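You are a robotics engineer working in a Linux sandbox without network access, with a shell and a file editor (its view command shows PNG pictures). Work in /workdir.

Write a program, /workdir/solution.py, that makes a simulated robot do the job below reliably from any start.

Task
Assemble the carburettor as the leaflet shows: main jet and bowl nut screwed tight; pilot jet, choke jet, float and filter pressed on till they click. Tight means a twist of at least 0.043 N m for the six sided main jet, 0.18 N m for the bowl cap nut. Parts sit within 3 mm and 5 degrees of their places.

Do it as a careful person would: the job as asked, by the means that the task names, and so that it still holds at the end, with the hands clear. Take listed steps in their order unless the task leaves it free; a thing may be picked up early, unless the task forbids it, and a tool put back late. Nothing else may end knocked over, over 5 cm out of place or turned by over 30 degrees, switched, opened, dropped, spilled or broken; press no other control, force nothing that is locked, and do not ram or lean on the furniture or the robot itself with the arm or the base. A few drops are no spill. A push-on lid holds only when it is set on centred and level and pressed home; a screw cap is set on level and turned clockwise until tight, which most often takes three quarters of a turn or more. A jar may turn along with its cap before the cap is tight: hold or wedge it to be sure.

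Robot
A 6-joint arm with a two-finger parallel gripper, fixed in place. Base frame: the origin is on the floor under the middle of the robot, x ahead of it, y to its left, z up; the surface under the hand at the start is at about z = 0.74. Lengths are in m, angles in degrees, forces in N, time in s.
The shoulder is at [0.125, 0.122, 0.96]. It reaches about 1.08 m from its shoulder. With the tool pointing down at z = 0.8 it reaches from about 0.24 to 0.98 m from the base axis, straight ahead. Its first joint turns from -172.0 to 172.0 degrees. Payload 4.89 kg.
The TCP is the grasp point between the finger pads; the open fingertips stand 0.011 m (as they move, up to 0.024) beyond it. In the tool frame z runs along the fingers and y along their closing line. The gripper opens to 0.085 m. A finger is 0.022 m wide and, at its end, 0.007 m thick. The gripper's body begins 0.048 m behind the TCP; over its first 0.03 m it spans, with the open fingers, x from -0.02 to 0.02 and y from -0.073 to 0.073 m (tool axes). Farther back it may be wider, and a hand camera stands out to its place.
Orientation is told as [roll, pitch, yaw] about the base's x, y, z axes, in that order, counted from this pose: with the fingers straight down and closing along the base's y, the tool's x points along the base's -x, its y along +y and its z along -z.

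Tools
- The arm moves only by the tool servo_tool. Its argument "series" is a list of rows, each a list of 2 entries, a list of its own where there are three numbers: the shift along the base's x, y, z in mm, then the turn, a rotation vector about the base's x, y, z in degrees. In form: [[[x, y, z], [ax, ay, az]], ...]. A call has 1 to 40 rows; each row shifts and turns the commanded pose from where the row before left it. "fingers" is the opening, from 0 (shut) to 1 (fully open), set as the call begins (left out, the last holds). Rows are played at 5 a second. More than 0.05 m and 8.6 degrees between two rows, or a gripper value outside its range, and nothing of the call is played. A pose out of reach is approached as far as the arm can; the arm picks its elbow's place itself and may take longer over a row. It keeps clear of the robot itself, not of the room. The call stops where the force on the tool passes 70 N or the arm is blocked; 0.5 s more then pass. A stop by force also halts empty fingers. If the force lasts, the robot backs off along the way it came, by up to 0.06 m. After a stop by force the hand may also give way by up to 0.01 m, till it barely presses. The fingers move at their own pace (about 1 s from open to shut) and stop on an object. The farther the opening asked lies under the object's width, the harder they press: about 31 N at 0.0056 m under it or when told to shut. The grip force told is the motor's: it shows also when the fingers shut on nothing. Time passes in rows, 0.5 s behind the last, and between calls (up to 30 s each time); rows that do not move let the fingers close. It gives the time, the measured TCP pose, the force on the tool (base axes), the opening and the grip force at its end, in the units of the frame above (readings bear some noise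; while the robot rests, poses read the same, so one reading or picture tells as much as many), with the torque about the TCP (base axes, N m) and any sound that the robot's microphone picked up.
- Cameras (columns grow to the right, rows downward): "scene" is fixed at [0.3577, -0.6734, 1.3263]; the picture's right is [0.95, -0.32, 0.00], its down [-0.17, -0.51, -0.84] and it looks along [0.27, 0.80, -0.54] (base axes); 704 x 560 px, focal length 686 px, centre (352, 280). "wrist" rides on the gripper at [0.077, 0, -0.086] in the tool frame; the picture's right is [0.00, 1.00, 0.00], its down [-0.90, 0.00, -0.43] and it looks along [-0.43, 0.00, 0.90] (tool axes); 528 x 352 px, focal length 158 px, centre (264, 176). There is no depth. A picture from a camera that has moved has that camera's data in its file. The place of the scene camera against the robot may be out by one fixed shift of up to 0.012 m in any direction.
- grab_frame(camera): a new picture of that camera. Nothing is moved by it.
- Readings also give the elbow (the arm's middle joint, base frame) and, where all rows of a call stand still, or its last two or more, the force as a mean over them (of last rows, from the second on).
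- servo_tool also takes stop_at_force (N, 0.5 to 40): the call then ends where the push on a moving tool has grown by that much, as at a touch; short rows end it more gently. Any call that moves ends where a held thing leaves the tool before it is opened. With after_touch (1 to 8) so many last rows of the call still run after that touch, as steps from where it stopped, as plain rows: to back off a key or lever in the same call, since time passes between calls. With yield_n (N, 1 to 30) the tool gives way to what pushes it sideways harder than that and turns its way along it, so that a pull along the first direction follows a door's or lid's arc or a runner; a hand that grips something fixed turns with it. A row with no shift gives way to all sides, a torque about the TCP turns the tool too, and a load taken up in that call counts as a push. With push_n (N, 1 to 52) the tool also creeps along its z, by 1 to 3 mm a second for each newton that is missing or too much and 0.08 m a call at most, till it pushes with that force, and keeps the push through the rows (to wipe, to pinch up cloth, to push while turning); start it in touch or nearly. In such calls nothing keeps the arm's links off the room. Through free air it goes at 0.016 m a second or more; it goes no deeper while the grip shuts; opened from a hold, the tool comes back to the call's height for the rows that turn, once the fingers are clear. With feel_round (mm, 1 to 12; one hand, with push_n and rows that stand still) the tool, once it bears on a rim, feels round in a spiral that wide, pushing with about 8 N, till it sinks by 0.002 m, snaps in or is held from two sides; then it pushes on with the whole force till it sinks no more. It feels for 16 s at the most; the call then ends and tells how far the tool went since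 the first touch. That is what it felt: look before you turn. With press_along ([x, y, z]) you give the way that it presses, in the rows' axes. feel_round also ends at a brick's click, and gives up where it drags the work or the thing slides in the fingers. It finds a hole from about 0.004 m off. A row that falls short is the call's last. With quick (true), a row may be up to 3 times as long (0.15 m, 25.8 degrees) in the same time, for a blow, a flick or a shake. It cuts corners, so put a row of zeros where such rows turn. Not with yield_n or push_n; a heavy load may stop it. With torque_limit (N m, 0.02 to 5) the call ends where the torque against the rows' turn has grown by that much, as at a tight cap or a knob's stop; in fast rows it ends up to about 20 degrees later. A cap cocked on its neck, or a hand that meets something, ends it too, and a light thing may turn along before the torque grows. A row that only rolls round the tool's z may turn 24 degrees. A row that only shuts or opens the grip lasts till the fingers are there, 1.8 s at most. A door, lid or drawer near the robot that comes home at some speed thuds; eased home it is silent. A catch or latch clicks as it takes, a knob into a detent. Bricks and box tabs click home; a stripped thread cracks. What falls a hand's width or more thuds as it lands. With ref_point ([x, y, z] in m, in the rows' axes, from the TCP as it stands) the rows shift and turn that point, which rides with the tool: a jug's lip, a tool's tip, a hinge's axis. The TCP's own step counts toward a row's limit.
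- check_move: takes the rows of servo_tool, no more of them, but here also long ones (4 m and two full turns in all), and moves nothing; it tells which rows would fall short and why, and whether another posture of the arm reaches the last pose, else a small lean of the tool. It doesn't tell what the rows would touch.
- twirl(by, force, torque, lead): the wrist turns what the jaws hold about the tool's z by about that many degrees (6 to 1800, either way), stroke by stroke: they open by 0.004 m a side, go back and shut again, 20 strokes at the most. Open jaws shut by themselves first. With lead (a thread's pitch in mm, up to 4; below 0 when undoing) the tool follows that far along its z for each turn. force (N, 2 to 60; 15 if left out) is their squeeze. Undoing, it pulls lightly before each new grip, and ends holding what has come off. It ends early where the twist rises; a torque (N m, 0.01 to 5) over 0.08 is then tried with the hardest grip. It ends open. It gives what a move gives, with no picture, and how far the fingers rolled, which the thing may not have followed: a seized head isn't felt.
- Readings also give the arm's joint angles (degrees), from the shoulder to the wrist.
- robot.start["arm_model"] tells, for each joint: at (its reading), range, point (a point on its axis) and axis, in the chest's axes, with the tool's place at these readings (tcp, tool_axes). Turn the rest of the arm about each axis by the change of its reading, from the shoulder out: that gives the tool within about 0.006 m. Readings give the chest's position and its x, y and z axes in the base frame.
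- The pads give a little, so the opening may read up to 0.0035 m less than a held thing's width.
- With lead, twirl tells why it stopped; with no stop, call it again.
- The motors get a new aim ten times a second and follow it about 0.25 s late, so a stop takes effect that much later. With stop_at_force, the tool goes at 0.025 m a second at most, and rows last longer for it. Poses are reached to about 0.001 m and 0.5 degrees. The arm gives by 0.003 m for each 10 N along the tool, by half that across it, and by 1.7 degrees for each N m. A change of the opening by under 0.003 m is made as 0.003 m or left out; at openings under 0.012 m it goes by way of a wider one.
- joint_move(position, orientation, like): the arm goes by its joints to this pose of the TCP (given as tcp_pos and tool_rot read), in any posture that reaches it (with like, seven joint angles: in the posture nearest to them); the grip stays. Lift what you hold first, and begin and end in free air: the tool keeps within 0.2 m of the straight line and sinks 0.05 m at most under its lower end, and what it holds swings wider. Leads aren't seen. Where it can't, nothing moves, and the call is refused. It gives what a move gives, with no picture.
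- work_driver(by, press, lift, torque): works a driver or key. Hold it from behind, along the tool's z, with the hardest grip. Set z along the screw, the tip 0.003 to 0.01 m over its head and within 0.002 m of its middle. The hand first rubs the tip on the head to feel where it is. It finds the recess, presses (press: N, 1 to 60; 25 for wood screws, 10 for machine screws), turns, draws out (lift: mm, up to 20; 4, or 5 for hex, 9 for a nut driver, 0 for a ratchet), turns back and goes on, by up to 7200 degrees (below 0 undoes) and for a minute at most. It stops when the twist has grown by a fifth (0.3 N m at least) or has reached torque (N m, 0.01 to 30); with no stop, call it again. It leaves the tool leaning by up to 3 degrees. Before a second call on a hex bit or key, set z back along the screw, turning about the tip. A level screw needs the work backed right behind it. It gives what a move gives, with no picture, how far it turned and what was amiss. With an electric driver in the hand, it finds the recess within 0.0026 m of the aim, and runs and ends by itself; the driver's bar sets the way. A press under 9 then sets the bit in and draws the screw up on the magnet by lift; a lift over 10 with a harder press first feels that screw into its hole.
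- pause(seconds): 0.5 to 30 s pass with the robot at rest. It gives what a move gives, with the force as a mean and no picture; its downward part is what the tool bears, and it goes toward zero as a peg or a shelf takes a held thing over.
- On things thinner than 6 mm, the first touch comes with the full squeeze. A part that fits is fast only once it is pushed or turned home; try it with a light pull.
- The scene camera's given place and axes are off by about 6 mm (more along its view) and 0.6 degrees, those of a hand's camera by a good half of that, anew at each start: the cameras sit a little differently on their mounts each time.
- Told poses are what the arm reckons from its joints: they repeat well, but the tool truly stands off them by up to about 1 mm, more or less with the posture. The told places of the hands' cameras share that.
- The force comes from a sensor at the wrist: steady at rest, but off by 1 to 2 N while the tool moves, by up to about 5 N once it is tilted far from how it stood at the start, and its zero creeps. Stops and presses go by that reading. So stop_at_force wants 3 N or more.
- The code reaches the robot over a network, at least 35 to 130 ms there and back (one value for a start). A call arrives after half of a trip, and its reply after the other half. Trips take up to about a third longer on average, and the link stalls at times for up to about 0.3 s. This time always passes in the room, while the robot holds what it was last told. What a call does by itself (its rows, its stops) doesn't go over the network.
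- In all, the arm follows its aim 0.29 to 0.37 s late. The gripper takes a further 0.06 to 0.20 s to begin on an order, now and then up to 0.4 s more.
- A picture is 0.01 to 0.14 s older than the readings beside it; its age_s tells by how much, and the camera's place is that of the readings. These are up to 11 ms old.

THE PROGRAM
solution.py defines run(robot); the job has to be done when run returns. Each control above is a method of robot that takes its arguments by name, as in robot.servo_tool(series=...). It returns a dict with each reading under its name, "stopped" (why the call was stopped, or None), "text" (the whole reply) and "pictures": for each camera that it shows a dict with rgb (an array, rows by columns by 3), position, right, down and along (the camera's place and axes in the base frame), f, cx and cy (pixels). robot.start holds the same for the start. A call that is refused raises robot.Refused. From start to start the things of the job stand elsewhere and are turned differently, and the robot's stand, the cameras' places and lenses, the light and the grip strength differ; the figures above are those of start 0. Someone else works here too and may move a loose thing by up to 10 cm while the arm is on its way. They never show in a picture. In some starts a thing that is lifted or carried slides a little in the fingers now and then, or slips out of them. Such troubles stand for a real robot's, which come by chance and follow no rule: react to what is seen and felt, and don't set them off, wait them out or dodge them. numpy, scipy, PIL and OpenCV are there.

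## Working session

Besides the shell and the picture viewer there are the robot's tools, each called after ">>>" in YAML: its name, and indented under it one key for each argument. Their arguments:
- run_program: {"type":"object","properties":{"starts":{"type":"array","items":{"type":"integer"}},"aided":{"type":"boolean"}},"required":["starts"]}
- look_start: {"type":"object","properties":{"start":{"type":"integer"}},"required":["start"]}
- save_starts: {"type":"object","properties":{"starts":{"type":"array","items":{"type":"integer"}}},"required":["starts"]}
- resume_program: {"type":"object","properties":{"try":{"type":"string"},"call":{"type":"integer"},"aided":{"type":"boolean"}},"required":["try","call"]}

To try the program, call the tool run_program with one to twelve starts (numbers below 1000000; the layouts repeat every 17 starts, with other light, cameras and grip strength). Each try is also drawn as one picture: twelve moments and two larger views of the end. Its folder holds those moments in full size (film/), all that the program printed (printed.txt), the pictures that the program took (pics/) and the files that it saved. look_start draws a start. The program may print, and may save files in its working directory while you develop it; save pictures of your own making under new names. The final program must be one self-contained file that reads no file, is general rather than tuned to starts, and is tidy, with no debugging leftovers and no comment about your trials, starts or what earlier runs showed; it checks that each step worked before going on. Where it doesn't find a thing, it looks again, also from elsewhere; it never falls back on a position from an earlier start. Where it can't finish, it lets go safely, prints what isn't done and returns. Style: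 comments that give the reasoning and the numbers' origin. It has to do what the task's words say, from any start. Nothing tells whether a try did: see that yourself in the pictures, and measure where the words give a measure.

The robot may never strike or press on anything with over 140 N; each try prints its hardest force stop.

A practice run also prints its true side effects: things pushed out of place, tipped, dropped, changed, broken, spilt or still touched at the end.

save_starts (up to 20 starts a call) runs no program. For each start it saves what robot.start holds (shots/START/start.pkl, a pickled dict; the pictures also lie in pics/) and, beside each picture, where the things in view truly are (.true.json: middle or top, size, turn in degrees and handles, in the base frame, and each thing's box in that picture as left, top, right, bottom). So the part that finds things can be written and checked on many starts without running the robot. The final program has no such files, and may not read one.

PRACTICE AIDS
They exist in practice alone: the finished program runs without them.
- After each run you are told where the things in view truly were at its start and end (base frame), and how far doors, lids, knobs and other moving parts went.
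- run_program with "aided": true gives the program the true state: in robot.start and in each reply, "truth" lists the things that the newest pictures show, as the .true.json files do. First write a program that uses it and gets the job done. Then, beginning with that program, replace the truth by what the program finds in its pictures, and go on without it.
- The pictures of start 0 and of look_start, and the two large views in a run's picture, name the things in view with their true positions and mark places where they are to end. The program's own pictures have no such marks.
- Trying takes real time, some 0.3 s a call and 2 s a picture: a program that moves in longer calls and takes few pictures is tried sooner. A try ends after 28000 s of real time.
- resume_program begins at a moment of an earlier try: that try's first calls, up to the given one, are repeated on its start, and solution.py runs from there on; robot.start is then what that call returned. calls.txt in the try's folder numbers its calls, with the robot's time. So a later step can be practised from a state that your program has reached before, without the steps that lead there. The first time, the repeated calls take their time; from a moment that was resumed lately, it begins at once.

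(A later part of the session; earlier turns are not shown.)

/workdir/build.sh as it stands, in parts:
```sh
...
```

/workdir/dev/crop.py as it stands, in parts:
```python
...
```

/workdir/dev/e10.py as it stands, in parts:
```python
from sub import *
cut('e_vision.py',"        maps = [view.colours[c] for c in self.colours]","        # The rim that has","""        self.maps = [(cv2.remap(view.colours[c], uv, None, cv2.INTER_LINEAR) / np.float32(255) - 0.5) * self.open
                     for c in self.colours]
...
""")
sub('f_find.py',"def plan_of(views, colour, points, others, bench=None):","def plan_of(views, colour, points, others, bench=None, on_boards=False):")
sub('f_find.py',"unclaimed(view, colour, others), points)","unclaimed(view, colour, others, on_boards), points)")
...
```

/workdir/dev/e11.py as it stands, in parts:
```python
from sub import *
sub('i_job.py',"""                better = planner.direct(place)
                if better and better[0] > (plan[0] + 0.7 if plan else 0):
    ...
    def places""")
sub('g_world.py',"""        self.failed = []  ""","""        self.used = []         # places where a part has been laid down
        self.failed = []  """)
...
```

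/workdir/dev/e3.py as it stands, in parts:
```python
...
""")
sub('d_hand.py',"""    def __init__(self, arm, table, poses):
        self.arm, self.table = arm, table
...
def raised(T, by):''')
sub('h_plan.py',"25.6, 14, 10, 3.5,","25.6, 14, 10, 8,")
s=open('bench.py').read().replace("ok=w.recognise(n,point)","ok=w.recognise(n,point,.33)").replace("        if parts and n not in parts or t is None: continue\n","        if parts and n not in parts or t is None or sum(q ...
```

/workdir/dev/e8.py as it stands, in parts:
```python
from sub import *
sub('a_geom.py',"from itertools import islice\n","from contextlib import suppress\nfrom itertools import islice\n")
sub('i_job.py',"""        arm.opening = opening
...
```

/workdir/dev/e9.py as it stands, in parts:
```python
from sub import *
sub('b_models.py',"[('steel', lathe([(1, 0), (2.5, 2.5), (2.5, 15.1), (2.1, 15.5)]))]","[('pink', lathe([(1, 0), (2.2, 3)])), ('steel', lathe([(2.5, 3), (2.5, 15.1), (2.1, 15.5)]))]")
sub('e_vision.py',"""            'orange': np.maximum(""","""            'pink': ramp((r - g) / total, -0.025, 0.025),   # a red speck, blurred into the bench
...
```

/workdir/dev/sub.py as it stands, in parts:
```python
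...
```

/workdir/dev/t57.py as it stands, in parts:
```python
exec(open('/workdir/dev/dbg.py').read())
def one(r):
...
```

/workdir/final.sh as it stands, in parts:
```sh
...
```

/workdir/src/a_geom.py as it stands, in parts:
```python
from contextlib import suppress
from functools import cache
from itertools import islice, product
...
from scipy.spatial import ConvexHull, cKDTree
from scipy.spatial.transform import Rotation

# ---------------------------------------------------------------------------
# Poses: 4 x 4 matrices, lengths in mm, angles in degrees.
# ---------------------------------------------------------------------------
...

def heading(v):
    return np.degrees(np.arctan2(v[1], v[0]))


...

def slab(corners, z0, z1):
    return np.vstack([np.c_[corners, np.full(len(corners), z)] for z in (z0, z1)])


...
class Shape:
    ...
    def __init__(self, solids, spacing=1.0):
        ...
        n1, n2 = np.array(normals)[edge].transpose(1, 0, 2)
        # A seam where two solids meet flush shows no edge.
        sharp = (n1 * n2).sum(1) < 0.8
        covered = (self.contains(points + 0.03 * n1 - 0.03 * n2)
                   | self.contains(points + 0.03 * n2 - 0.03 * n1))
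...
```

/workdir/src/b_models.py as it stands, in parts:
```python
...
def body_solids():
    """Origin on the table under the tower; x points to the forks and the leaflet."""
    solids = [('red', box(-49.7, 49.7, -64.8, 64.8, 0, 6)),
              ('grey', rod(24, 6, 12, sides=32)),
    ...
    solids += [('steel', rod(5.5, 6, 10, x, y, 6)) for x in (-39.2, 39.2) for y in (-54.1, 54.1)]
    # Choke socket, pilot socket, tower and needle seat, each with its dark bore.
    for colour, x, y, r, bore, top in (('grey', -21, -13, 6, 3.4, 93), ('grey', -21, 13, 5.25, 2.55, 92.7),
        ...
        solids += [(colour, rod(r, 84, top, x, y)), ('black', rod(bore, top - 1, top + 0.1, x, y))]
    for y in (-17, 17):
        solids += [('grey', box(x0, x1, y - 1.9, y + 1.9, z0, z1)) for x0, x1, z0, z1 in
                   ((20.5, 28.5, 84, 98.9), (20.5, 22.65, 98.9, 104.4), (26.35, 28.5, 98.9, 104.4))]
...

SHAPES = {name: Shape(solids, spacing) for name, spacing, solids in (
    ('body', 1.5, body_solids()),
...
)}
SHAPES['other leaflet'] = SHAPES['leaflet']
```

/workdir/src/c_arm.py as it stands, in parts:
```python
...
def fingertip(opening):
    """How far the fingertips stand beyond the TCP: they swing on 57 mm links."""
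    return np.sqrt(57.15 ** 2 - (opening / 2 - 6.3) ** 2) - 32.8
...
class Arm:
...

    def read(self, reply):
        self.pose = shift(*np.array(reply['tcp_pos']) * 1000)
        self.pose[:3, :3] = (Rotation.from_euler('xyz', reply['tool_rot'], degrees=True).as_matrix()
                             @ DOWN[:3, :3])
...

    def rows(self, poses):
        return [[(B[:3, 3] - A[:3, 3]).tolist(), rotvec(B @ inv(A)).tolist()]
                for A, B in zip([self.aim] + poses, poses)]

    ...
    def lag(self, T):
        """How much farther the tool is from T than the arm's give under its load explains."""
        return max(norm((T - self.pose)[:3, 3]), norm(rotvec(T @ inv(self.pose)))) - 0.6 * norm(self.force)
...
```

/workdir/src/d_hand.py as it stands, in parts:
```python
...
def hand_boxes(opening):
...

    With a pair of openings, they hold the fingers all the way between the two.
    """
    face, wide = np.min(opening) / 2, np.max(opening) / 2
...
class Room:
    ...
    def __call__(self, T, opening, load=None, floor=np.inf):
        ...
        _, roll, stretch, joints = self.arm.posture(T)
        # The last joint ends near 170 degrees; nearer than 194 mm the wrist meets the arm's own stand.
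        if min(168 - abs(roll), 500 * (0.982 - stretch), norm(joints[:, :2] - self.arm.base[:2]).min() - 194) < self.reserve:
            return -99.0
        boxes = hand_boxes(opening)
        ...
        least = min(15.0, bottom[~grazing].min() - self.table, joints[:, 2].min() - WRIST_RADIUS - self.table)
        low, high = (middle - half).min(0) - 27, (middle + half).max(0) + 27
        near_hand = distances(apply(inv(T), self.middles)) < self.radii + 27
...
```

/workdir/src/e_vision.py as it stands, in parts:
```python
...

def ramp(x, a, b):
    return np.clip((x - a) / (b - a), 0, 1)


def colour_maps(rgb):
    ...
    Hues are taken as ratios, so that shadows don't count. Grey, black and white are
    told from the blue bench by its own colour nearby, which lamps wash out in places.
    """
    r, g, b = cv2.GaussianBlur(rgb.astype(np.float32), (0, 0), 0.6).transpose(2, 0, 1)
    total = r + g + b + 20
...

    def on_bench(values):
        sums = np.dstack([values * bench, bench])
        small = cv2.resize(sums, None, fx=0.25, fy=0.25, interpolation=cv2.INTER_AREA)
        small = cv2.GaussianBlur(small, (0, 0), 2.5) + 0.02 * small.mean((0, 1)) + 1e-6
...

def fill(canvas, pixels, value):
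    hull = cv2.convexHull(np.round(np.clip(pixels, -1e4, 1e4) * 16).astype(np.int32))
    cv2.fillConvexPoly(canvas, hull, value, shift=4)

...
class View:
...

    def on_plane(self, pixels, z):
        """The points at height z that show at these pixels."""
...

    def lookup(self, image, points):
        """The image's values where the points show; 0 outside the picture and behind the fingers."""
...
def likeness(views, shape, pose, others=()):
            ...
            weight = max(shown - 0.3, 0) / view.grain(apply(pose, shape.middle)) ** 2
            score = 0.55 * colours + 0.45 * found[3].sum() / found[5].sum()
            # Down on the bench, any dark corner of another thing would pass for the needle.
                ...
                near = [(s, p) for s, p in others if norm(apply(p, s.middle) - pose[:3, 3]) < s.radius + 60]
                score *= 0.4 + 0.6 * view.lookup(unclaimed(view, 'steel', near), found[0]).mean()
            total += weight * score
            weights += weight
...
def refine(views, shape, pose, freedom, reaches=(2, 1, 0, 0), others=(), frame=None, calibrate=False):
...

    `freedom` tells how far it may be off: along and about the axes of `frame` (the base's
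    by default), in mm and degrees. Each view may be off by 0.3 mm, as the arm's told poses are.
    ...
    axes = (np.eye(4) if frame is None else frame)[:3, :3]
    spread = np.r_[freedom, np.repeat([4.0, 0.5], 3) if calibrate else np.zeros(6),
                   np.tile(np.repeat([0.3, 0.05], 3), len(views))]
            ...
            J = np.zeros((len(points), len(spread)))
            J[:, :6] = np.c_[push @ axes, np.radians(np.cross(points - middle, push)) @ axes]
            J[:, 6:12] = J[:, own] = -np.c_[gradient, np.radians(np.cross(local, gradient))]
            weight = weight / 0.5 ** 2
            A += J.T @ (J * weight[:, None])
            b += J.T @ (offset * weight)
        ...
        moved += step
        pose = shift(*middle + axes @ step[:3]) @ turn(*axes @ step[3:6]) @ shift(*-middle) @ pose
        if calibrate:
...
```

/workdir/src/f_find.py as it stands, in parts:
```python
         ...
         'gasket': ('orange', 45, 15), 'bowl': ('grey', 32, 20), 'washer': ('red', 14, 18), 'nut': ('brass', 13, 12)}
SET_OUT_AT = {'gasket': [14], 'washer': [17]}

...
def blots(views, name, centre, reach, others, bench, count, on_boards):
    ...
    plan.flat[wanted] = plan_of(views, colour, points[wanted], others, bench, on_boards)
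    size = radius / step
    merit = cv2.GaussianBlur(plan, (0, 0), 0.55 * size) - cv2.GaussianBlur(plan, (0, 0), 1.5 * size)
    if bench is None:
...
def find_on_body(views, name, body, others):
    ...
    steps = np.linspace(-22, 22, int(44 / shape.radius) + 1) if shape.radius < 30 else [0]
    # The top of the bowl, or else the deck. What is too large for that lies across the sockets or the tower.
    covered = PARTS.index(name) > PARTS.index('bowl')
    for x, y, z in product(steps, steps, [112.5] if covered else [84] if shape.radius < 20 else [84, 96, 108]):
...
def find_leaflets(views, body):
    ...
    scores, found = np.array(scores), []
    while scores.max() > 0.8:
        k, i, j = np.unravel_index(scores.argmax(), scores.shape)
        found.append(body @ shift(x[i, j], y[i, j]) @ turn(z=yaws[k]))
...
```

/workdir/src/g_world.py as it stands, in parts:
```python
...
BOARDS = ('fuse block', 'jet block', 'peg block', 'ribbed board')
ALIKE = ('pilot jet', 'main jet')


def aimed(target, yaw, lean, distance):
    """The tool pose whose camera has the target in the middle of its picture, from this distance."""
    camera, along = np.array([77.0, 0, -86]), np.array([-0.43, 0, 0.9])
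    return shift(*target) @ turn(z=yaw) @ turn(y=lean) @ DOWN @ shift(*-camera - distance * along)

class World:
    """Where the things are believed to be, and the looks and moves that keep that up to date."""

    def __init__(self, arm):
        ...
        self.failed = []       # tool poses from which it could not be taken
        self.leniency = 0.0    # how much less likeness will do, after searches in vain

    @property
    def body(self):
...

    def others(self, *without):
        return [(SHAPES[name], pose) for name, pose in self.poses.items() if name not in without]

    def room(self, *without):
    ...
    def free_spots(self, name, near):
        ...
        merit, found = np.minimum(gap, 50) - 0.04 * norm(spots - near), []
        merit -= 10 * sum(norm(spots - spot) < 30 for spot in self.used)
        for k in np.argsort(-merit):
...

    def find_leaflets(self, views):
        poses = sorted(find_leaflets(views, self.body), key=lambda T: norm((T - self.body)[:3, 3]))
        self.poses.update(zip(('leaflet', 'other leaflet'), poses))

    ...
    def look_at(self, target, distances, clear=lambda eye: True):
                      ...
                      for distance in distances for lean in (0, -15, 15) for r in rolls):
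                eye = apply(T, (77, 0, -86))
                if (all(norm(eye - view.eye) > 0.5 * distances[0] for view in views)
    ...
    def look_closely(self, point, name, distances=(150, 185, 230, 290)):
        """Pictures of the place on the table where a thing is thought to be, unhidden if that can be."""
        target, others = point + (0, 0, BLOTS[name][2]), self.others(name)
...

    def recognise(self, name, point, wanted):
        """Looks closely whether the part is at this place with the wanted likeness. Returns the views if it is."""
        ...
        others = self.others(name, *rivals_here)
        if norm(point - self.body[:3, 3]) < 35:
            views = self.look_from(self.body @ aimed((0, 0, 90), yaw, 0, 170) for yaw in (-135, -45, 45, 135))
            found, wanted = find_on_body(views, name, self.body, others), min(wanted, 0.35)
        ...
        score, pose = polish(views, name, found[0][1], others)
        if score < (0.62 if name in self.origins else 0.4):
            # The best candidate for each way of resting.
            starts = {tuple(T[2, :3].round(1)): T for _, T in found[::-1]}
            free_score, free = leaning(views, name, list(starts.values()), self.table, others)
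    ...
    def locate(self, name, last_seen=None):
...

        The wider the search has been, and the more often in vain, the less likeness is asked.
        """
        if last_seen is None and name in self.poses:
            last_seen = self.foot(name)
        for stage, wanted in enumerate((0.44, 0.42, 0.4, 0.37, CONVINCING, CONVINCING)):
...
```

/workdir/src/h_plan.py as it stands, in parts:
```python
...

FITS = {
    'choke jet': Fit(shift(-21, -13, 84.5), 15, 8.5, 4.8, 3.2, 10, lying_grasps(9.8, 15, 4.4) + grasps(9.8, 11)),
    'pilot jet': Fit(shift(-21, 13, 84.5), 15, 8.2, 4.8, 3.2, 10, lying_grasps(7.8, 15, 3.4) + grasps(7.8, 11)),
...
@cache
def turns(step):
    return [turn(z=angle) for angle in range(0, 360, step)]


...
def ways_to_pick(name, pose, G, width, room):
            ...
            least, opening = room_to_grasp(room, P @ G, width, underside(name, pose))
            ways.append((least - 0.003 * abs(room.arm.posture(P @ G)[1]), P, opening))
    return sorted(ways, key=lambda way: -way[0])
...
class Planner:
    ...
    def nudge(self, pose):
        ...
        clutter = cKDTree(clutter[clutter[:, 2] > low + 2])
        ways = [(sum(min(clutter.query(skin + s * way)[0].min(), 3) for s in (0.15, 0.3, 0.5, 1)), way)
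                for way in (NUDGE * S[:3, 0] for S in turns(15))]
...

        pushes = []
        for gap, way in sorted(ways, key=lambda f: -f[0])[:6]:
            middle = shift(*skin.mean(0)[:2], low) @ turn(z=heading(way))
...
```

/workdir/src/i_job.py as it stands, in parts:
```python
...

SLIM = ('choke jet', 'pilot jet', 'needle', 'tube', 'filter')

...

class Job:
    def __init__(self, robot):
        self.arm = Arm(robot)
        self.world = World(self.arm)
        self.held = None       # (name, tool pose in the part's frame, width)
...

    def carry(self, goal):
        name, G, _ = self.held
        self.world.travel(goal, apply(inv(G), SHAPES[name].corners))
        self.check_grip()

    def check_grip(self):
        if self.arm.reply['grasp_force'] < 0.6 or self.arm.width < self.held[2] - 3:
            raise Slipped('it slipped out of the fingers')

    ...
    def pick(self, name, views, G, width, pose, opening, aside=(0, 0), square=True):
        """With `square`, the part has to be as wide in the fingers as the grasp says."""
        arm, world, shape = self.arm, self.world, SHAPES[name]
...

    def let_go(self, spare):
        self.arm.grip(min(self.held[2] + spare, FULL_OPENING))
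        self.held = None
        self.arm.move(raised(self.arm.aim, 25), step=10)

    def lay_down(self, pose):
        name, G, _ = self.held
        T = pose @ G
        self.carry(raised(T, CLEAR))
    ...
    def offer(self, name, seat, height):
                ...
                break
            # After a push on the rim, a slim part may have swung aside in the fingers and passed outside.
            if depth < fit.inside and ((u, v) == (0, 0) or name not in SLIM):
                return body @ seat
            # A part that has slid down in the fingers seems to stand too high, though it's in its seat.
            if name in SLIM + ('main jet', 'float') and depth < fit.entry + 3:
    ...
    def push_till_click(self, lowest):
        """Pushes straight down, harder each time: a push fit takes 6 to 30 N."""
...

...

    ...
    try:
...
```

```bash
cd /workdir && cat > dev/t59.py <<'E'
exec(open('/workdir/dev/dbg.py').read())
r='056_start143'; L=looks(r); tiles=[]
d=L[75]; w=world_of(r,d); P=L[76]['poses']['needle']; o=w.others('needle')
for p in (26,27,30,31,34,35,74,75):
    v=view_of(L[p]); uv=v.pixels(apply(inv(v.pose),apply(P,SHAPES['needle'].middle))).astype(int)
    sl=np.s_[max(uv[1]-25,0):uv[1]+25,max(uv[0]-25,0):uv[0]+25]
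    t=np.vstack([cv2.resize(x,(200,200),interpolation=cv2.INTER_CUBIC) for x in (v.rgb[sl],np.dstack([v.colours['pink'][sl],v.colours['steel'][sl],unclaimed(v,'steel',o)[sl]*128]))]); tiles.append(t)
    T=refine([v],SHAPES['needle'],P,(1,1,0,0,0,0),(1,0),o)
    f=edge_errors(v,v.pose,SHAPES['needle'],T,0,o)
    print(p,apply(inv(w.body),v.eye).round(),likeness([v],SHAPES['needle'],T,o), f and (Patch(v,SHAPES['needle'],T,others=o).match(T)[:2], f[3].sum()/f[5].sum(), v.lookup(unclaimed(v,'steel',o),f[0]).mean()))
cv2.imwrite('v/n.png',np.hstack(tiles)[...,::-1])
E
python3 dev/t59.py | sed 's/np.float[0-9]*//g'
```

```text
26 [ 122. -129.  128.] 0.23350251493763235 (((0.41112171218696597), (1.0)), (0.36234203672568), (0.3333333333333333))
27 [ 22. -58. 164.] 0.6142829703793184 (((0.6430302858352661), (1.0)), (0.5791473625998269), (1.0))
30 [ 120. -131.  128.] 0.18350870855180304 (((0.39395313564349416), (1.0)), (0.263937337291321), (0.24509803921568626))
31 [ 22. -56. 163.] 0.5520691071324427 (((0.6719149351119995), (1.0)), (0.4055908729352067), (1.0))
34 [ 116. -136.  128.] 0.21610365218486036 (((0.40944711903908426), (1.0)), (0.3216538552863506), (0.3069306930693069))
35 [ 23. -57. 163.] 0.5210034586450897 (((0.582514762878418), (1.0)), (0.44582297569324386), (1.0))
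74 [ 114. -136.  128.] 0.18469956944565888 (((0.38669456995182594), (1.0)), (0.3202754954569098), (0.19607843137254902))
75 [ 21. -57. 164.] 0.5607906414407232 (((0.6058560609817505), (1.0)), (0.5057106842239121), (1.0))
```

View /workdir/v/n.png

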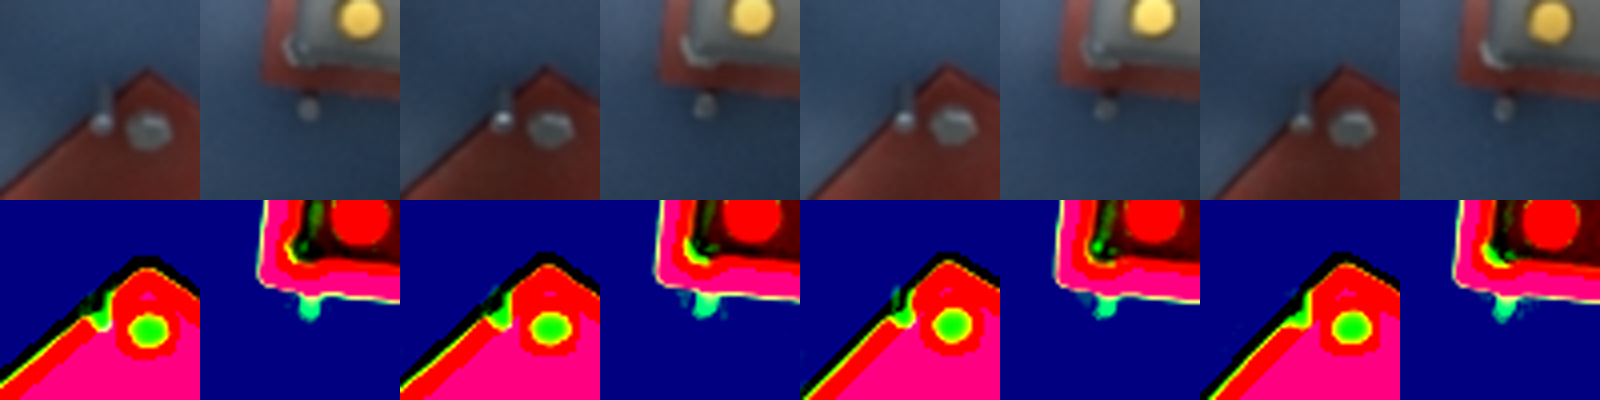

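```bash
cd /workdir && cat dev/bench.py | head -70; (time python3 dev/bench.py close '^0(4[2-9]|5)' needle) 2>&1 | tail -25 | cut -c1-220
```

```text
# offline vision benchmark: python3 bench.py survey|close [run regex] [parts]
exec(open('/workdir/dev/crop.py').read())
import re,os
cv2.setNumThreads(1)
def cases(pat):
    return [r for r in sorted(os.listdir('/workdir/runs')) if re.search(pat,r) and os.path.exists(f'/workdir/runs/{r}/looks.pkl') and os.path.exists(f'/workdir/runs/{r}/log.txt')]
def loglines(r): return [(int(l.split()[1][1:]),' '.join(l.split()[2:])) for l in open(f'/workdir/runs/{r}/log.txt')]
def truths(L,upto):
    th={}
    for d in L[1:upto+1]:
        tr=d['truth']; th.update({NAMES.get(t['name'],t['name']):t for t in (tr['things'] if isinstance(tr,dict) else tr or [])})
    return th
def world_of(r,d,only=None):
    w=World(Arm(FakeRobot(int(r.split('start')[1])%17))); w.poses={n:T for n,T in d['poses'].items() if only is None or n in only}
    w.fitted=set(d['fitted']); w.bench=d['bench']; w.table=w.body[2,3]; w.camera.correction=d['corr']; return w
def err(n,T,t): return norm(apply(T,SHAPES[n].middle)-np.array(t['centre'])*1000)
def tilt(T): return np.degrees(np.arccos(np.clip(T[2,2],-1,1)))
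def survey_case(r):
    L=looks(r); n=[p for p,l in loglines(r) if l.startswith('survey')]
    if not n: return None
    n=n[0]; d=L[n+1]; w=world_of(r,d,('body','leaflet','other leaflet')); n=min(n,15)
    V=[view_of(x,d['corr']) for x in L[1:n+1]]; return w,V,truths(L,n)
def close_cases(r):
    L=looks(r); out=[]
    for p,l in loglines(r):
        m=re.match(r'(close|see) ([a-z ]+?)( \[.*)?$',l)
        if m and p<len(L):
            n=m.group(2); t=tru(L[p],n) or tru(L[p-1],n)
            out.append((n,p,t,L))
    return out
def do_survey(r):
    c=survey_case(r)
    if c is None: return ''
    w,V,th=c; t0=time.time(); w.find_body=lambda:V[:7]; sw=iter([V[7:],[]]); w.sweep=lambda yaw=0:next(sw); w.survey()
    out=[]
    for n in PARTS+BOARDS:
        if n not in w.poses: out.append(n+' MISSED'); continue
        T=w.poses[n]; s=likeness(best_views(V,apply(T,SHAPES[n].middle),SHAPES[n].radius,w.others(n)),SHAPES[n],T,w.others(n)) or 0
        e=err(n,T,th[n]) if n in th else 0
        if e>5 or s<0.45: out.append('%s e%.0f s%.2f'%(n,e,s))
    return '%s %.0fs %s'%(r,time.time()-t0,'; '.join(out))
def do_close(r,parts=None):
    out=[]
    for n,p,t,L in close_cases(r):
        if parts and n not in parts or t is None or sum(q[1]==n for q in out)>2: continue
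        d=L[p]; w=world_of(r,d); V=[view_of(L[p-1]),view_of(d)]; w.poses.pop(n,None)
        # where the two optical axes meet
        A=sum(np.eye(3)-np.outer(v.pose[:3,2],v.pose[:3,2]) for v in V); b=sum((np.eye(3)-np.outer(v.told[:3,2],v.told[:3,2]))@v.told[:3,3] for v in V)
        c=np.array(t['centre'])*1000; point=np.r_[c[:2]+(2,-1),w.table]
        if max(norm(v.pixels(apply(inv(v.pose),c))-v.centre) for v in V)>25: continue
        w.look_closely=lambda *a:V
        ok=w.recognise(n,point,.33)
        if not ok: out.append((r,n,p,0,99,0,t['tilt'])); continue
        T=w.poses[n]; out.append((r,n,p,likeness(V,SHAPES[n],T,w.others(n)),err(n,T,t),tilt(T),t['tilt']))
    return out
if __name__=='__main__':
    from multiprocessing import Pool
    from functools import partial
    R=cases(sys.argv[2] if len(sys.argv)>2 else '^0(32|37|41)')
    with Pool(2) as P:
        if sys.argv[1]=='survey':
            for s in P.imap(do_survey,R): print(s,flush=True)
        else:
            rows=sum(P.map(partial(do_close,parts=sys.argv[3:]),R),[])
            for n in PARTS:
                x=[q for q in rows if q[1]==n]
                if x:
                    s=np.array([q[3] for q in x]); print(n,len(x),'score min/10%%/med %.2f %.2f %.2f'%(s.min(),np.percentile(s,10),np.median(s)),'err med %.1f'%np.median([q[4] for q in x]),'|',' '.join('%s/p%d s%.2f e%.1f t%.0f/%.0f'%(q[0][1:3]+'_'+q[0][9:],*q[2:]) for q in x if q[3]<.45 or q[4]>2.2 or abs(q[5]-q[6])>10))
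  File "/workdir/src/c_arm.py", line 125, in move
    stopped = self.servo(self.rows(part), **options)['stopped']
              ~~~~~~~~~~^^^^^^^^^^^^^^^^^^^^^^^^^^^^
  File "/workdir/src/c_arm.py", line 111, in servo
    return self.read(self.robot.servo_tool(series=rows, fingers=self.opening / FULL_OPENING, **options))
                     ^^^^^^^^^^^^^^^^^^^^^
AttributeError: 'FakeRobot' object has no attribute 'servo_tool'
"""

The above exception was the direct cause of the following exception:

Traceback (most recent call last):
  File "/workdir/dev/bench.py", line 64, in <module>
    rows=sum(P.map(partial(do_close,parts=sys.argv[3:]),R),[])
             ~~~~~^^^^^^^^^^^^^^^^^^^^^^^^^^^^^^^^^^^^^^^^
AttributeError: 'FakeRobot' object has no attribute 'servo_tool'

real	1m46.250s
user	3m20.596s
sys	0m2.311s
```

```bash
cd /workdir && sed -i 's/        if max(norm(v.pixels(apply(inv(v.pose),c))-v.centre) for v in V)>25: continue/        if max(norm(v.pixels(apply(inv(v.pose),c))-v.centre) for v in V)>25 or norm(point-w.body[:3,3])<36: continue/' dev/bench.py
cat > dev/t60.py <<'E'
exec(open('/workdir/dev/dbg.py').read())
# needle: true score and best false score round the plate's edge, boards etc.
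def one(r):
    out=[]; L=looks(r); k=0
    for p,l in loglines(r):
        if not l.startswith('see needle') or p>=len(L): continue
        k+=1
        if k>3: break
        d=L[p]; w=world_of(r,d); V=[view_of(L[p-1]),view_of(d)]; w.poses.pop('needle',None); o=w.others('needle')
        t=tru(L[p],'needle') or tru(L[p-1],'needle')
        if t is None: continue
        c=np.array(t['centre'])*1000; A=sum(np.eye(3)-np.outer(v.told[:3,2],v.told[:3,2]) for v in V); b=sum((np.eye(3)-np.outer(v.told[:3,2],v.told[:3,2]))@v.told[:3,3] for v in V)
        pt=np.r_[np.linalg.solve(A,b)[:2],w.table]
        F=find(V,'needle',pt,70,o,w.bench,10,True); F=w.weigh('needle',F,o)
        out.append((r[1:3]+'_'+r[9:],p,max([s for s,T in F if err('needle',T,t)<4]+[0]),max([s for s,T in F if err('needle',T,t)>12]+[0])))
    return out
from multiprocessing import Pool
with Pool(2) as P: R=sum(P.map(one,cases('^0(42|48|52|54|56)')),[])
print('true',np.sort([x[2] for x in R if x[2]]).round(2)[:16]); print('false',np.sort([x[3] for x in R]).round(2)[-16:])
E
time python3 dev/t60.py
cat > /tmp/e.py <<'E'
exec(open('/workdir/dev/sub.py').read())
sub('e_vision.py',"""                score *= 0.4 + 0.6 * view.lookup(unclaimed(view, 'steel', near), found[0]).mean()
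""","""                trust = 0.4 + 0.6 * view.lookup(unclaimed(view, 'steel', near), found[0]).mean()
                score, weight = score * trust, weight * trust ** 2
""")
E
python3 /tmp/e.py; ./build.sh src/[a-j]_*.py; python3 dev/t60.py
```

```text
true [0.29 0.34 0.36 0.36 0.38 0.38 0.38 0.38 0.39 0.4  0.4  0.41 0.43 0.44 0.44 0.44]
false [0.18 0.18 0.18 0.19 0.19 0.21 0.21 0.22 0.22 0.22 0.25 0.32 0.35 0.36 0.42 0.44]
true [0.29 0.38 0.38 0.38 0.39 0.39 0.4  0.42 0.43 0.44 0.44 0.44 0.45 0.45 0.45 0.47]
false [0.18 0.19 0.19 0.2  0.21 0.22 0.22 0.23 0.23 0.25 0.25 0.32 0.35 0.36 0.42 0.44]
real	2m18.618s
user	4m31.405s
sys	0m1.203s
```

```bash
cd /workdir && cat > /tmp/e.py <<'E'
exec(open('/workdir/dev/sub.py').read())
f='g_world.py'
sub(f,"""        self.leniency = 0.0    # how much less likeness will do, after searches in vain
""","""        self.leniency = 0.0    # how much less likeness will do, after searches in vain
        self.tried = []        # camera places from which it has been looked for in this search
""")
cut(f,'''        """Pictures of the place on the table where a thing is thought to be''',"    def recognise(",'''        """Pictures of the place where a thing is thought to be: unhidden and from new sides, if that can be."""
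        target, others = point + (0, 0, BLOTS[name][2]), self.others(name)
        rim = target + rod(min(SHAPES[name].radius, 20), 0, 0, sides=6)[:6]
        for share, apart in ((0.1, 40), (0.1, 0), (0.6, 0), (1.1, 0)):
            views = self.look_at(target, distances, lambda eye: hidden(rim, eye, others).mean() < share
                                 and all(norm(eye - old) >= apart for old in self.tried))
            if views:
                break
        self.tried += [view.eye for view in views]
        return views

''')
sub(f,"""        if last_seen is None and name in self.poses:
""","""        self.tried = []
        if last_seen is None and name in self.poses:
""")
sub('i_job.py',"""    with suppress(Trouble, robot.Refused):
        job.arm.move(""","""    with suppress(Trouble, robot.Refused):
        if job.held:
            job.put_aside()
        job.arm.move(""")
E
python3 /tmp/e.py; ./final.sh; awk 'length>120{print FILENAME":"FNR": "length}' solution.py | wc -l; python3 -m pyflakes solution.py 2>&1 | head; python3 - <<'E'
import ast,re,collections
s=open('/workdir/solution.py').read(); t=ast.parse(s)
words=collections.Counter(re.findall(r'[A-Za-z_]\w*',re.sub(r'#.*|"""[\s\S]*?"""','',s)))
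for n in ast.walk(t):
    if isinstance(n,(ast.FunctionDef,ast.ClassDef)) and words[n.name]<2: print('unused',n.name)
    if isinstance(n,ast.Attribute) and isinstance(n.ctx,ast.Store) and words[n.attr]<2: print('unused attr',n.attr)
    if isinstance(n,ast.Name) and isinstance(n.ctx,ast.Store) and words[n.id]<2: print('unused name',n.id)
    if isinstance(n,ast.FunctionDef):
        loads={x.id for x in ast.walk(n) if isinstance(x,ast.Name) and isinstance(x.ctx,ast.Load)}
        for x in ast.walk(n):
            if isinstance(x,ast.Name) and isinstance(x.ctx,ast.Store) and x.id not in loads and x.id!='_': print('local',n.name,x.id)
        for a in n.args.args:
            if a.arg not in loads and a.arg!='self': print('arg',n.name,a.arg)
print([ (n.name) for n in ast.walk(t) if isinstance(n,(ast.FunctionDef,ast.ClassDef)) and not ast.get_docstring(n)])
E
grep -n "frame=" solution.py; awk 'length>120{print FNR": "$0}' solution.py
```

```text
2135 solution.py
6
python3.13: No module named pyflakes
unused __call__
unused on_plane
['shift', 'rotvec', 'inv', 'apply', 'heading', 'wrap', 'norm', 'box', 'rod', 'slab', 'along_y', 'along_x', 'circle', 'raised', 'ramp', 'fill', 'underside', 'turns', 'Job', 'run', '__init__', 'back_to_front', 'contains', '__init__', 'read', 'rows', 'servo', 'grip', '__init__', 'on_bench', '__init__', '__init__', 'pose', 'eye', 'pixels', 'sees', '__init__', 'blur', '__init__', 'body', 'others', 'room', 'look', 'find_leaflets', '__init__', '__init__', 'carry', 'check_grip', 'let_go', 'lay_down', 'install', 'across', 'distances', 'lifted', 'best', 'overview', 'guesses']
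824:def refine(views, shape, pose, freedom, reaches=(2, 1, 0, 0), others=(), frame=None, calibrate=False):
484:         if min(168 - abs(roll), 500 * (0.982 - stretch), norm(joints[:, :2] - self.arm.base[:2]).min() - 194) < self.reserve:
1327:                 if score > CONVINCING - 0.07 - self.leniency and all(norm(point - lead) > 10 for lead in self.leads[name]):
1655:                 least, opening = room_to_grasp(self.room, pose @ G, width, underside(name, pose), (10, 6, 4), -0.5, aside)
1686:             for back, side, S in product(np.arange(0, SHAPES[self.name].radius + 12, 1.5), range(-12, 13, 6), turns(30)):
1944:         walled = all(self.arm.move(shift(*side * way) @ lifted, step=0.7, rest=2, stop_at_force=3) for side in (2.5, -2.5))
1960:         T = max((seat @ grasps(0, top, along=along, spin=spin)[0][0] for along in (0, -5, 5) for spin in range(0, 360, 15)),
```

```bash
cd /workdir && cp -r src /tmp/src_before_tidy && cat > /tmp/e.py <<'E'
exec(open('/workdir/dev/sub.py').read())
# ---- a_geom
f='a_geom.py'
sub(f,"from contextlib import suppress\n",'''"""Assembles the carburettor in the leaflet's order.

The wrist camera finds the body and the parts by fitting solid models to the colours and edges in its
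pictures. Each part is found anew just before its turn, taken by a grasp that leaves the hand room both
where it lies and at its seat, offered to the seat under a light push, and pressed or screwed home.
A step counts as done only when its click is heard, its twist or height is felt, or the part is seen
in its place. After a mishap the part is looked for again and taken from wherever it is.
"""
from contextlib import suppress
''')
sub(f,"""from scipy.spatial.transform import Rotation

# ---""","""from scipy.spatial.transform import Rotation


# ---""")
sub(f,"# Poses: 4 x 4 matrices, lengths in mm, angles in degrees.","# Poses: 4 x 4 matrices in the base frame unless told otherwise; lengths in mm, angles in degrees.")
sub(f,"def heading(v):\n","def heading(v):\n    \"\"\"The direction of a vector as seen from above.\"\"\"\n")
sub(f,"def slab(corners, z0, z1):\n","def slab(corners, z0, z1):\n    \"\"\"A flat outline, drawn out between two heights.\"\"\"\n")
sub(f,"""        # A seam where two solids meet flush shows no edge.
        sharp = (n1 * n2).sum(1) < 0.8
""","""        # Faces that meet at under 37 degrees only stand for a round surface.
        sharp = (n1 * n2).sum(1) < 0.8
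        # A seam where two solids meet flush shows no edge.
""")
# ---- b_models
f='b_models.py'
cut(f,"    solids = [('red', box(-49.7","    # Choke socket, pilot socket","""    solids = [('red', box(-49.7, 49.7, -64.8, 64.8, 0, 6)),             # foot plate
              ('grey', rod(24, 6, 12, sides=32)),                       # collar
              ('grey', rod(19, 12, 50, sides=32)),                      # post
              ('grey', slab(outline(33.1, 29.1, 6), 75, 80)),           # flange, which bears the gasket
              ('grey', slab(outline(29.6, 25.6, 3.1), 80, 84)),         # deck, which centres it
              ('grey', box(-22, 22, -20, 20, 60, 75)),                  # neck
              ('grey', box(19.2, 33.2, -57.5, -20, 68, 73)),            # inlet arm
              ('brass', rod(2.55, 73, 85.5, 26.1, -50.5)),              # spigot for the filter
              ('grey', along_y(rod(24.1, 33, 54.3, sides=40), 51.8)),   # barrel, in four lengths
              ('grey', along_y(lathe([(17.4, 27), (24.1, 33)], sides=40), 51.8)),
              ('grey', along_y(rod(20, -30, 30, sides=40), 51.8)),
              ('grey', along_y(rod(17.4, -51.6, -30, sides=40), 51.8)),
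              ('brass', along_x(rod(7, -39.3, -34.6), 0, 44)),          # knob, its spring and its boss
              ('black', along_x(rod(3.5, -34.6, -26), 0, 44)),
              ('grey', along_x(rod(4.7, -26, -10), 0, 44))]
    solids += [('steel', rod(5.5, 6, 10, x, y, 6)) for x in (-39.2, 39.2) for y in (-54.1, 54.1)]   # bolts
""")
sub(f,"    for y in (-17, 17):\n","    # The two forks that take the float's pin.\n    for y in (-17, 17):\n")
sub(f,"SHAPES = {name: Shape","# Name, spacing of the samples along its edges (about a pixel of a close picture), solids.\nSHAPES = {name: Shape")
sub(f,"SHAPES['other leaflet'] = SHAPES['leaflet']","SHAPES['other leaflet'] = SHAPES['leaflet']   # the fuses have one too")
# ---- c_arm
f='c_arm.py'
sub(f,'''"""How far the fingertips stand beyond the TCP: they swing on 57 mm links."""''','''"""How far the fingertips stand beyond the TCP: they swing on 57 mm links, from 11 mm open to 24 mm shut."""''')
sub(f,"    def read(self, reply):\n",'    def read(self, reply):\n        """Takes over the readings of a reply, and counts the clicks that it tells of."""\n')
sub(f,"    def rows(self, poses):\n",'    def rows(self, poses):\n        """servo_tool\'s rows from the present aim through these poses."""\n')
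sub(f,'''        """How much farther the tool is from T than the arm's give under its load explains."""''','''        """How much farther the tool is from T than its load explains, at twice the told give of 0.3 mm a newton."""''')
# ---- d_hand
f='d_hand.py'
sub(f,"""    With a pair of openings, they hold the fingers all the way between the two.
""","""    The sizes are those told of the gripper and its camera, and the rest as the cameras show them.
    With a pair of openings, the boxes hold the fingers all the way between the two.
""")
sub(f,"""        # The last joint ends near 170 degrees; nearer than 194 mm the wrist meets the arm's own stand.
        if min(168 - abs(roll), 500 * (0.982 - stretch), norm(joints[:, :2] - self.arm.base[:2]).min() - 194) < self.reserve:
""","""        # The last joint ends near 170 degrees, and the elbow can't be quite straight. Nearer than 194 mm
        # to the first joint's axis, the wrist meets the arm's own stand.
        nearest = norm(joints[:, :2] - self.arm.base[:2]).min()
        if min(168 - abs(roll), 500 * (0.982 - stretch), nearest - 194) < self.reserve:
""")
sub(f,"        low, high = (middle - half)","        # Only points within 27 mm count: the 15 mm that are told, and the widest gap.\n        low, high = (middle - half)")
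# ---- e_vision
f='e_vision.py'
sub(f,"def ramp(x, a, b):\n",'def ramp(x, a, b):\n    """0 at a, 1 at b, and even between them."""\n')
sub(f,"""    told from the blue bench by its own colour nearby, which lamps wash out in places.
""","""    told from the blue bench by its own colour nearby, which lamps wash out in places.
    Each ramp spans the gap between one material's colour and the next, in dim to glaring light.
""")
sub(f,"    def on_bench(values):\n",'    def on_bench(values):\n        """Their mean over the bench round each pixel."""\n')
sub(f,"def fill(canvas, pixels, value):\n",'def fill(canvas, pixels, value):\n    """Paints the convex hull of these pixels."""\n')
cut(f,"    def on_plane(self, pixels, z):","    def lookup(","")
sub(f,"            score = 0.55 * colours","            # Edges alone fit any clutter, and colours alone any blot: so both count about alike.\n            score = 0.55 * colours")
sub(f,"others=(), frame=None, calibrate=False):","others=(), calibrate=False):")
cut(f,"    `freedom` tells how far it may be off","    spread = np.r_",'''    `freedom` tells how far it may be off along and about the base's axes, in mm and degrees, and
    `reaches` how many pixels away each round looks for the edges. Each view may be off by 0.3 mm, as
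    the arm's told poses are. With `calibrate`, the place of the views' camera on its mount is fitted
    too: that is told to be off by some 4 mm and 0.4 degrees.
    """
''')
sub(f,"np.c_[push @ axes, np.radians(np.cross(points - middle, push)) @ axes]","np.c_[push, np.radians(np.cross(points - middle, push))]")
sub(f,"shift(*middle + axes @ step[:3]) @ turn(*axes @ step[3:6])","shift(*middle + step[:3]) @ turn(*step[3:6])")
sub(f,"            weight = weight / 0.5 ** 2\n","            weight = weight / 0.5 ** 2   # an edge is placed to half a pixel\n")
# ---- f_find
f='f_find.py'
sub(f,"SET_OUT_AT = {","\n# The two thin parts are set out on ribs of this height, so that the fingers can reach under them.\nSET_OUT_AT = {")
sub(f,"""    size = radius / step
""","""    # A blot of the thing's size stands out from a surround three times as wide.
    size = radius / step
""")
sub(f,"""    # The top of the bowl, or else the deck.""","""    # It rests on the top of the bowl, or else the deck.""")
sub(f,"What is too large for that lies across the sockets or the tower.","What is too large for that lies\n    # across the sockets or the tower.")
sub(f,"    while scores.max() > 0.8:\n","    # Pure white behind pure bench would score 2.\n    while scores.max() > 0.8:\n")
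# ---- g_world
f='g_world.py'
sub(f,"ALIKE = ('pilot jet', 'main jet')\n","ALIKE = ('pilot jet', 'main jet')   # small and all brass\nWRIST_EYE, WRIST_GAZE = np.array([77.0, 0, -86]), np.array([-0.43, 0, 0.9])   # as told, in the tool's frame\n")
cut(f,"    camera, along = np.array([77.0","\n\nclass World","    return shift(*target) @ turn(z=yaw) @ turn(y=lean) @ DOWN @ shift(*-WRIST_EYE - distance * WRIST_GAZE)\n")
sub(f,"apply(T, (77, 0, -86))","apply(T, WRIST_EYE)")
sub(f,"    def others(self, *without):\n",'    def others(self, *without):\n        """[(shape, pose), ...] of all things but these."""\n')
sub(f,"        merit -= 10 * sum(","        # Where a part has been laid before, it has evidently not helped.\n        merit -= 10 * sum(")
sub(f,"""                if score > CONVINCING - 0.07 - self.leniency and all(norm(point - lead) > 10 for lead in self.leads[name]):
""","""                new = all(norm(point - lead) > 10 for lead in self.leads[name])
                if new and score > CONVINCING - 0.07 - self.leniency:
""")
sub(f,"    def find_leaflets(self, views):\n",'    def find_leaflets(self, views):\n        """They stand loose and tall, so they are known before the hand comes down."""\n')
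sub(f,"""        if norm(point - self.body[:3, 3]) < 35:
""","""        # This near the tower, it can only lie on top of the body.
        if norm(point - self.body[:3, 3]) < 35:
""")
sub(f,"""        if score < (0.62 if name in self.origins else 0.4):
            # The best candidate for each way of resting.
""","""        # A middling fit may mean that it leans on something, above all once it has fallen. That is tried
        # from the best candidate for each way of resting, and believed only if it fits clearly better.
        if score < (0.62 if name in self.origins else 0.4):
""")
sub(f,"""        The wider the search has been, and the more often in vain, the less likeness is asked.
""","""        Stage 0 looks at its last place, 1 and 2 look round that (someone may move a thing by 100 mm, and
        a fallen one rolls), and 3 to 5 sweep the bench from three sides.
        The wider the search has been, and the more often in vain, the less likeness is asked.
""")
# ---- h_plan
f='h_plan.py'
sub(f,"FITS = {\n","""# The heights follow from the sizes of the parts and their sockets. Loose fits are offered with the least
# push that the sensor can tell; close ones with enough to make their chamfers centre them.
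FITS = {
""")
sub(f,"def turns(step):\n",'def turns(step):\n    """All turns about z in steps of this angle."""\n')
sub(f,"""                least, opening = room_to_grasp(self.room, pose @ G, width, underside(name, pose), (10, 6, 4), -0.5, aside)
""","""                least, opening = room_to_grasp(self.room, pose @ G, width, underside(name, pose),
                                               (10, 6, 4), -0.5, aside)
""")
sub(f,"""            for back, side, S in product(np.arange(0, SHAPES[self.name].radius + 12, 1.5), range(-12, 13, 6), turns(30)):
""","""            backs = np.arange(0, SHAPES[self.name].radius + 12, 1.5)
            for back, side, S in product(backs, range(-12, 13, 6), turns(30)):
""")
sub(f,"""        ways = [(sum(min(clutter.query""","""        # The six ways in which it comes most freely off what stands round it.
        ways = [(sum(min(clutter.query""")
sub(f,"""        pushes = []
""","""        # The finger comes down behind the part, and has to catch it in the first half of its way.
        pushes = []
""")
sub(f,"""            ways.append((least - 0.003 * abs(""","""            # Of equal ones, that with the last joint nearest to the middle of its range is best.
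            ways.append((least - 0.003 * abs(""")
# ---- i_job
f='i_job.py'
sub(f,"SLIM = (","# Parts that go into a bore or onto a spigot with little play, and could as well pass beside it.\nSLIM = (")
sub(f,"class Job:\n",'class Job:\n    """The steps of the work, and what is known of the part whose turn it is."""\n\n')
sub(f,"    def carry(self, goal):\n",'    def carry(self, goal):\n        """Brings the tool to the goal with room for the held part."""\n')
sub(f,"    def check_grip(self):\n",'    def check_grip(self):\n        """On nothing, the fingers either shut or, if told to stop short, lose their squeeze."""\n')
sub(f,'''        """With `square`, the part has to be as wide in the fingers as the grasp says."""''','''        """Takes the part, which these views have shown at this pose, by the grasp G, and lifts it.

        With `square`, it has to be as wide in the fingers as the grasp says.
        """''')
sub(f,"    def let_go(self, spare):\n",'    def let_go(self, spare):\n        """Opens by no more than `spare`, as other things may stand near, and draws the fingers out."""\n')
sub(f,"    def lay_down(self, pose):\n",'    def lay_down(self, pose):\n        """Lowers the held part till it touches, quickly at first, and leaves it there."""\n')
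sub(f,"""        walled = all(self.arm.move(shift(*side * way) @ lifted, step=0.7, rest=2, stop_at_force=3) for side in (2.5, -2.5))
""","""        walled = all(self.arm.move(shift(*side * way) @ lifted, step=0.7, rest=2, stop_at_force=3)
                     for side in (2.5, -2.5))
""")
sub(f,'''        """Pushes straight down, harder each time: a push fit takes 6 to 30 N."""''','''        """Pushes straight down, harder each time: a push fit takes 6 to 30 N. The arm gives by 1 mm for 3 N."""''')
sub(f,"""        T = max((seat @ grasps(0, top, along=along, spin=spin)[0][0] for along in (0, -5, 5) for spin in range(0, 360, 15)),
""","""        T = max((seat @ grasps(0, top, along=along, spin=spin)[0][0]
                 for along in (0, -5, 5) for spin in range(0, 360, 15)),
""")
sub(f,"""        if name in ('choke jet', 'pilot jet', 'filter'):
            self.push_till_click(self.arm.pose[2, 3] - off)
        elif off > 1.5:
""","""        if name in ('choke jet', 'pilot jet', 'filter'):
            self.push_till_click(self.arm.pose[2, 3] - off)
        # The fingertips tell a height to about 1 mm. What stands higher gets a light push, and is tried again.
        elif off > 1.5:
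""")
sub(f,"    def install(self, name):\n",'    def install(self, name):\n        """One attempt at a part, from where it is to home."""\n')
sub(f,"def run(robot):\n",'def run(robot):\n    """Does the job, and ends with the hand empty and 80 mm clear of the work."""\n')
E
python3 /tmp/e.py; ./final.sh; awk 'length>120{print FNR": "$0}' solution.py; grep -n "on_plane\|frame=" dev/{bench,dbg,crop,lib,juggle,onbody,drop,drop2,one}.py
```

```text
2191 solution.py
```

```bash
cd /workdir && cat > /tmp/e.py <<'E'
exec(open('/workdir/dev/sub.py').read())
cut('i_job.py',"            # After a push on the rim, a slim part","                return body @ seat\n            # A part that has slid","""            # A slim part may have swung aside in the fingers and passed outside: the long tube by a slide
            # on its way, the others only after a push on the rim.
            if depth < fit.inside and (name not in SLIM or name != 'tube' and (u, v) == (0, 0)):
""")
E
python3 /tmp/e.py; ./build.sh src/[a-j]_*.py; sed -n '/def offer/,/def hemmed_in/p' src/i_job.py | grep -v 'DEV$'
```

```text
    def offer(self, name, seat, height):
        """Brings the held part into its seat, as deep as it goes under a light push."""
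        arm, world, fit = self.arm, self.world, FITS[name]
        G = self.held[1]
        self.carry(raised(world.body @ seat @ G, fit.entry + 6))
        # The arm's told poses are off by up to 1 mm, with its posture: so the body is seen anew from here.
        view, part = world.look(), arm.pose @ inv(G)
        body = refine([view], SHAPES['body'], world.body, (1, 1, 0.3, 0, 0, 0.2), (1, 0, 0),
                      world.others('body') + [(SHAPES[name], part)])
        T, clear = body @ seat @ G, fit.entry + 3
        for u, v in OFFSETS:
            aside = np.cross(u * T[:3, 1], (0, 0, 1)) + v * T[:3, 1]
            arm.point(shift(*aside + (0, 0, clear)) @ T, inv(G)[:3, 3])
            arm.lower(T[2, 3] + height - 0.5, fit.push, 1.2)
            self.check_grip()
            depth = arm.pose[2, 3] - T[2, 3]
            # The bowl has passed the tower's top then, but stands on a gasket that lies on the 4 mm deck.
            if name == 'bowl' and 3.2 < depth < fit.inside:
                break
            # A slim part may have swung aside in the fingers and passed outside: the long tube by a slide
            # on its way, the others only after a push on the rim.
            if depth < fit.inside and (name not in SLIM or name != 'tube' and (u, v) == (0, 0)):
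                return body @ seat
            # A part that has slid down in the fingers seems to stand too high, though it's in its seat.
            if name in SLIM + ('main jet', 'float') and depth < fit.entry + 3:
                if self.hemmed_in(body[:3, 0] if name == 'float' else T[:3, 1]):
                    return body @ seat
            if not fit.inside < depth < fit.entry + 3:
                break
            clear = max(clear, depth + 3)
            arm.move(raised(arm.aim, clear - depth), step=8)
        raise Blocked('it does not go into its place')

    def hemmed_in(self, way):
```

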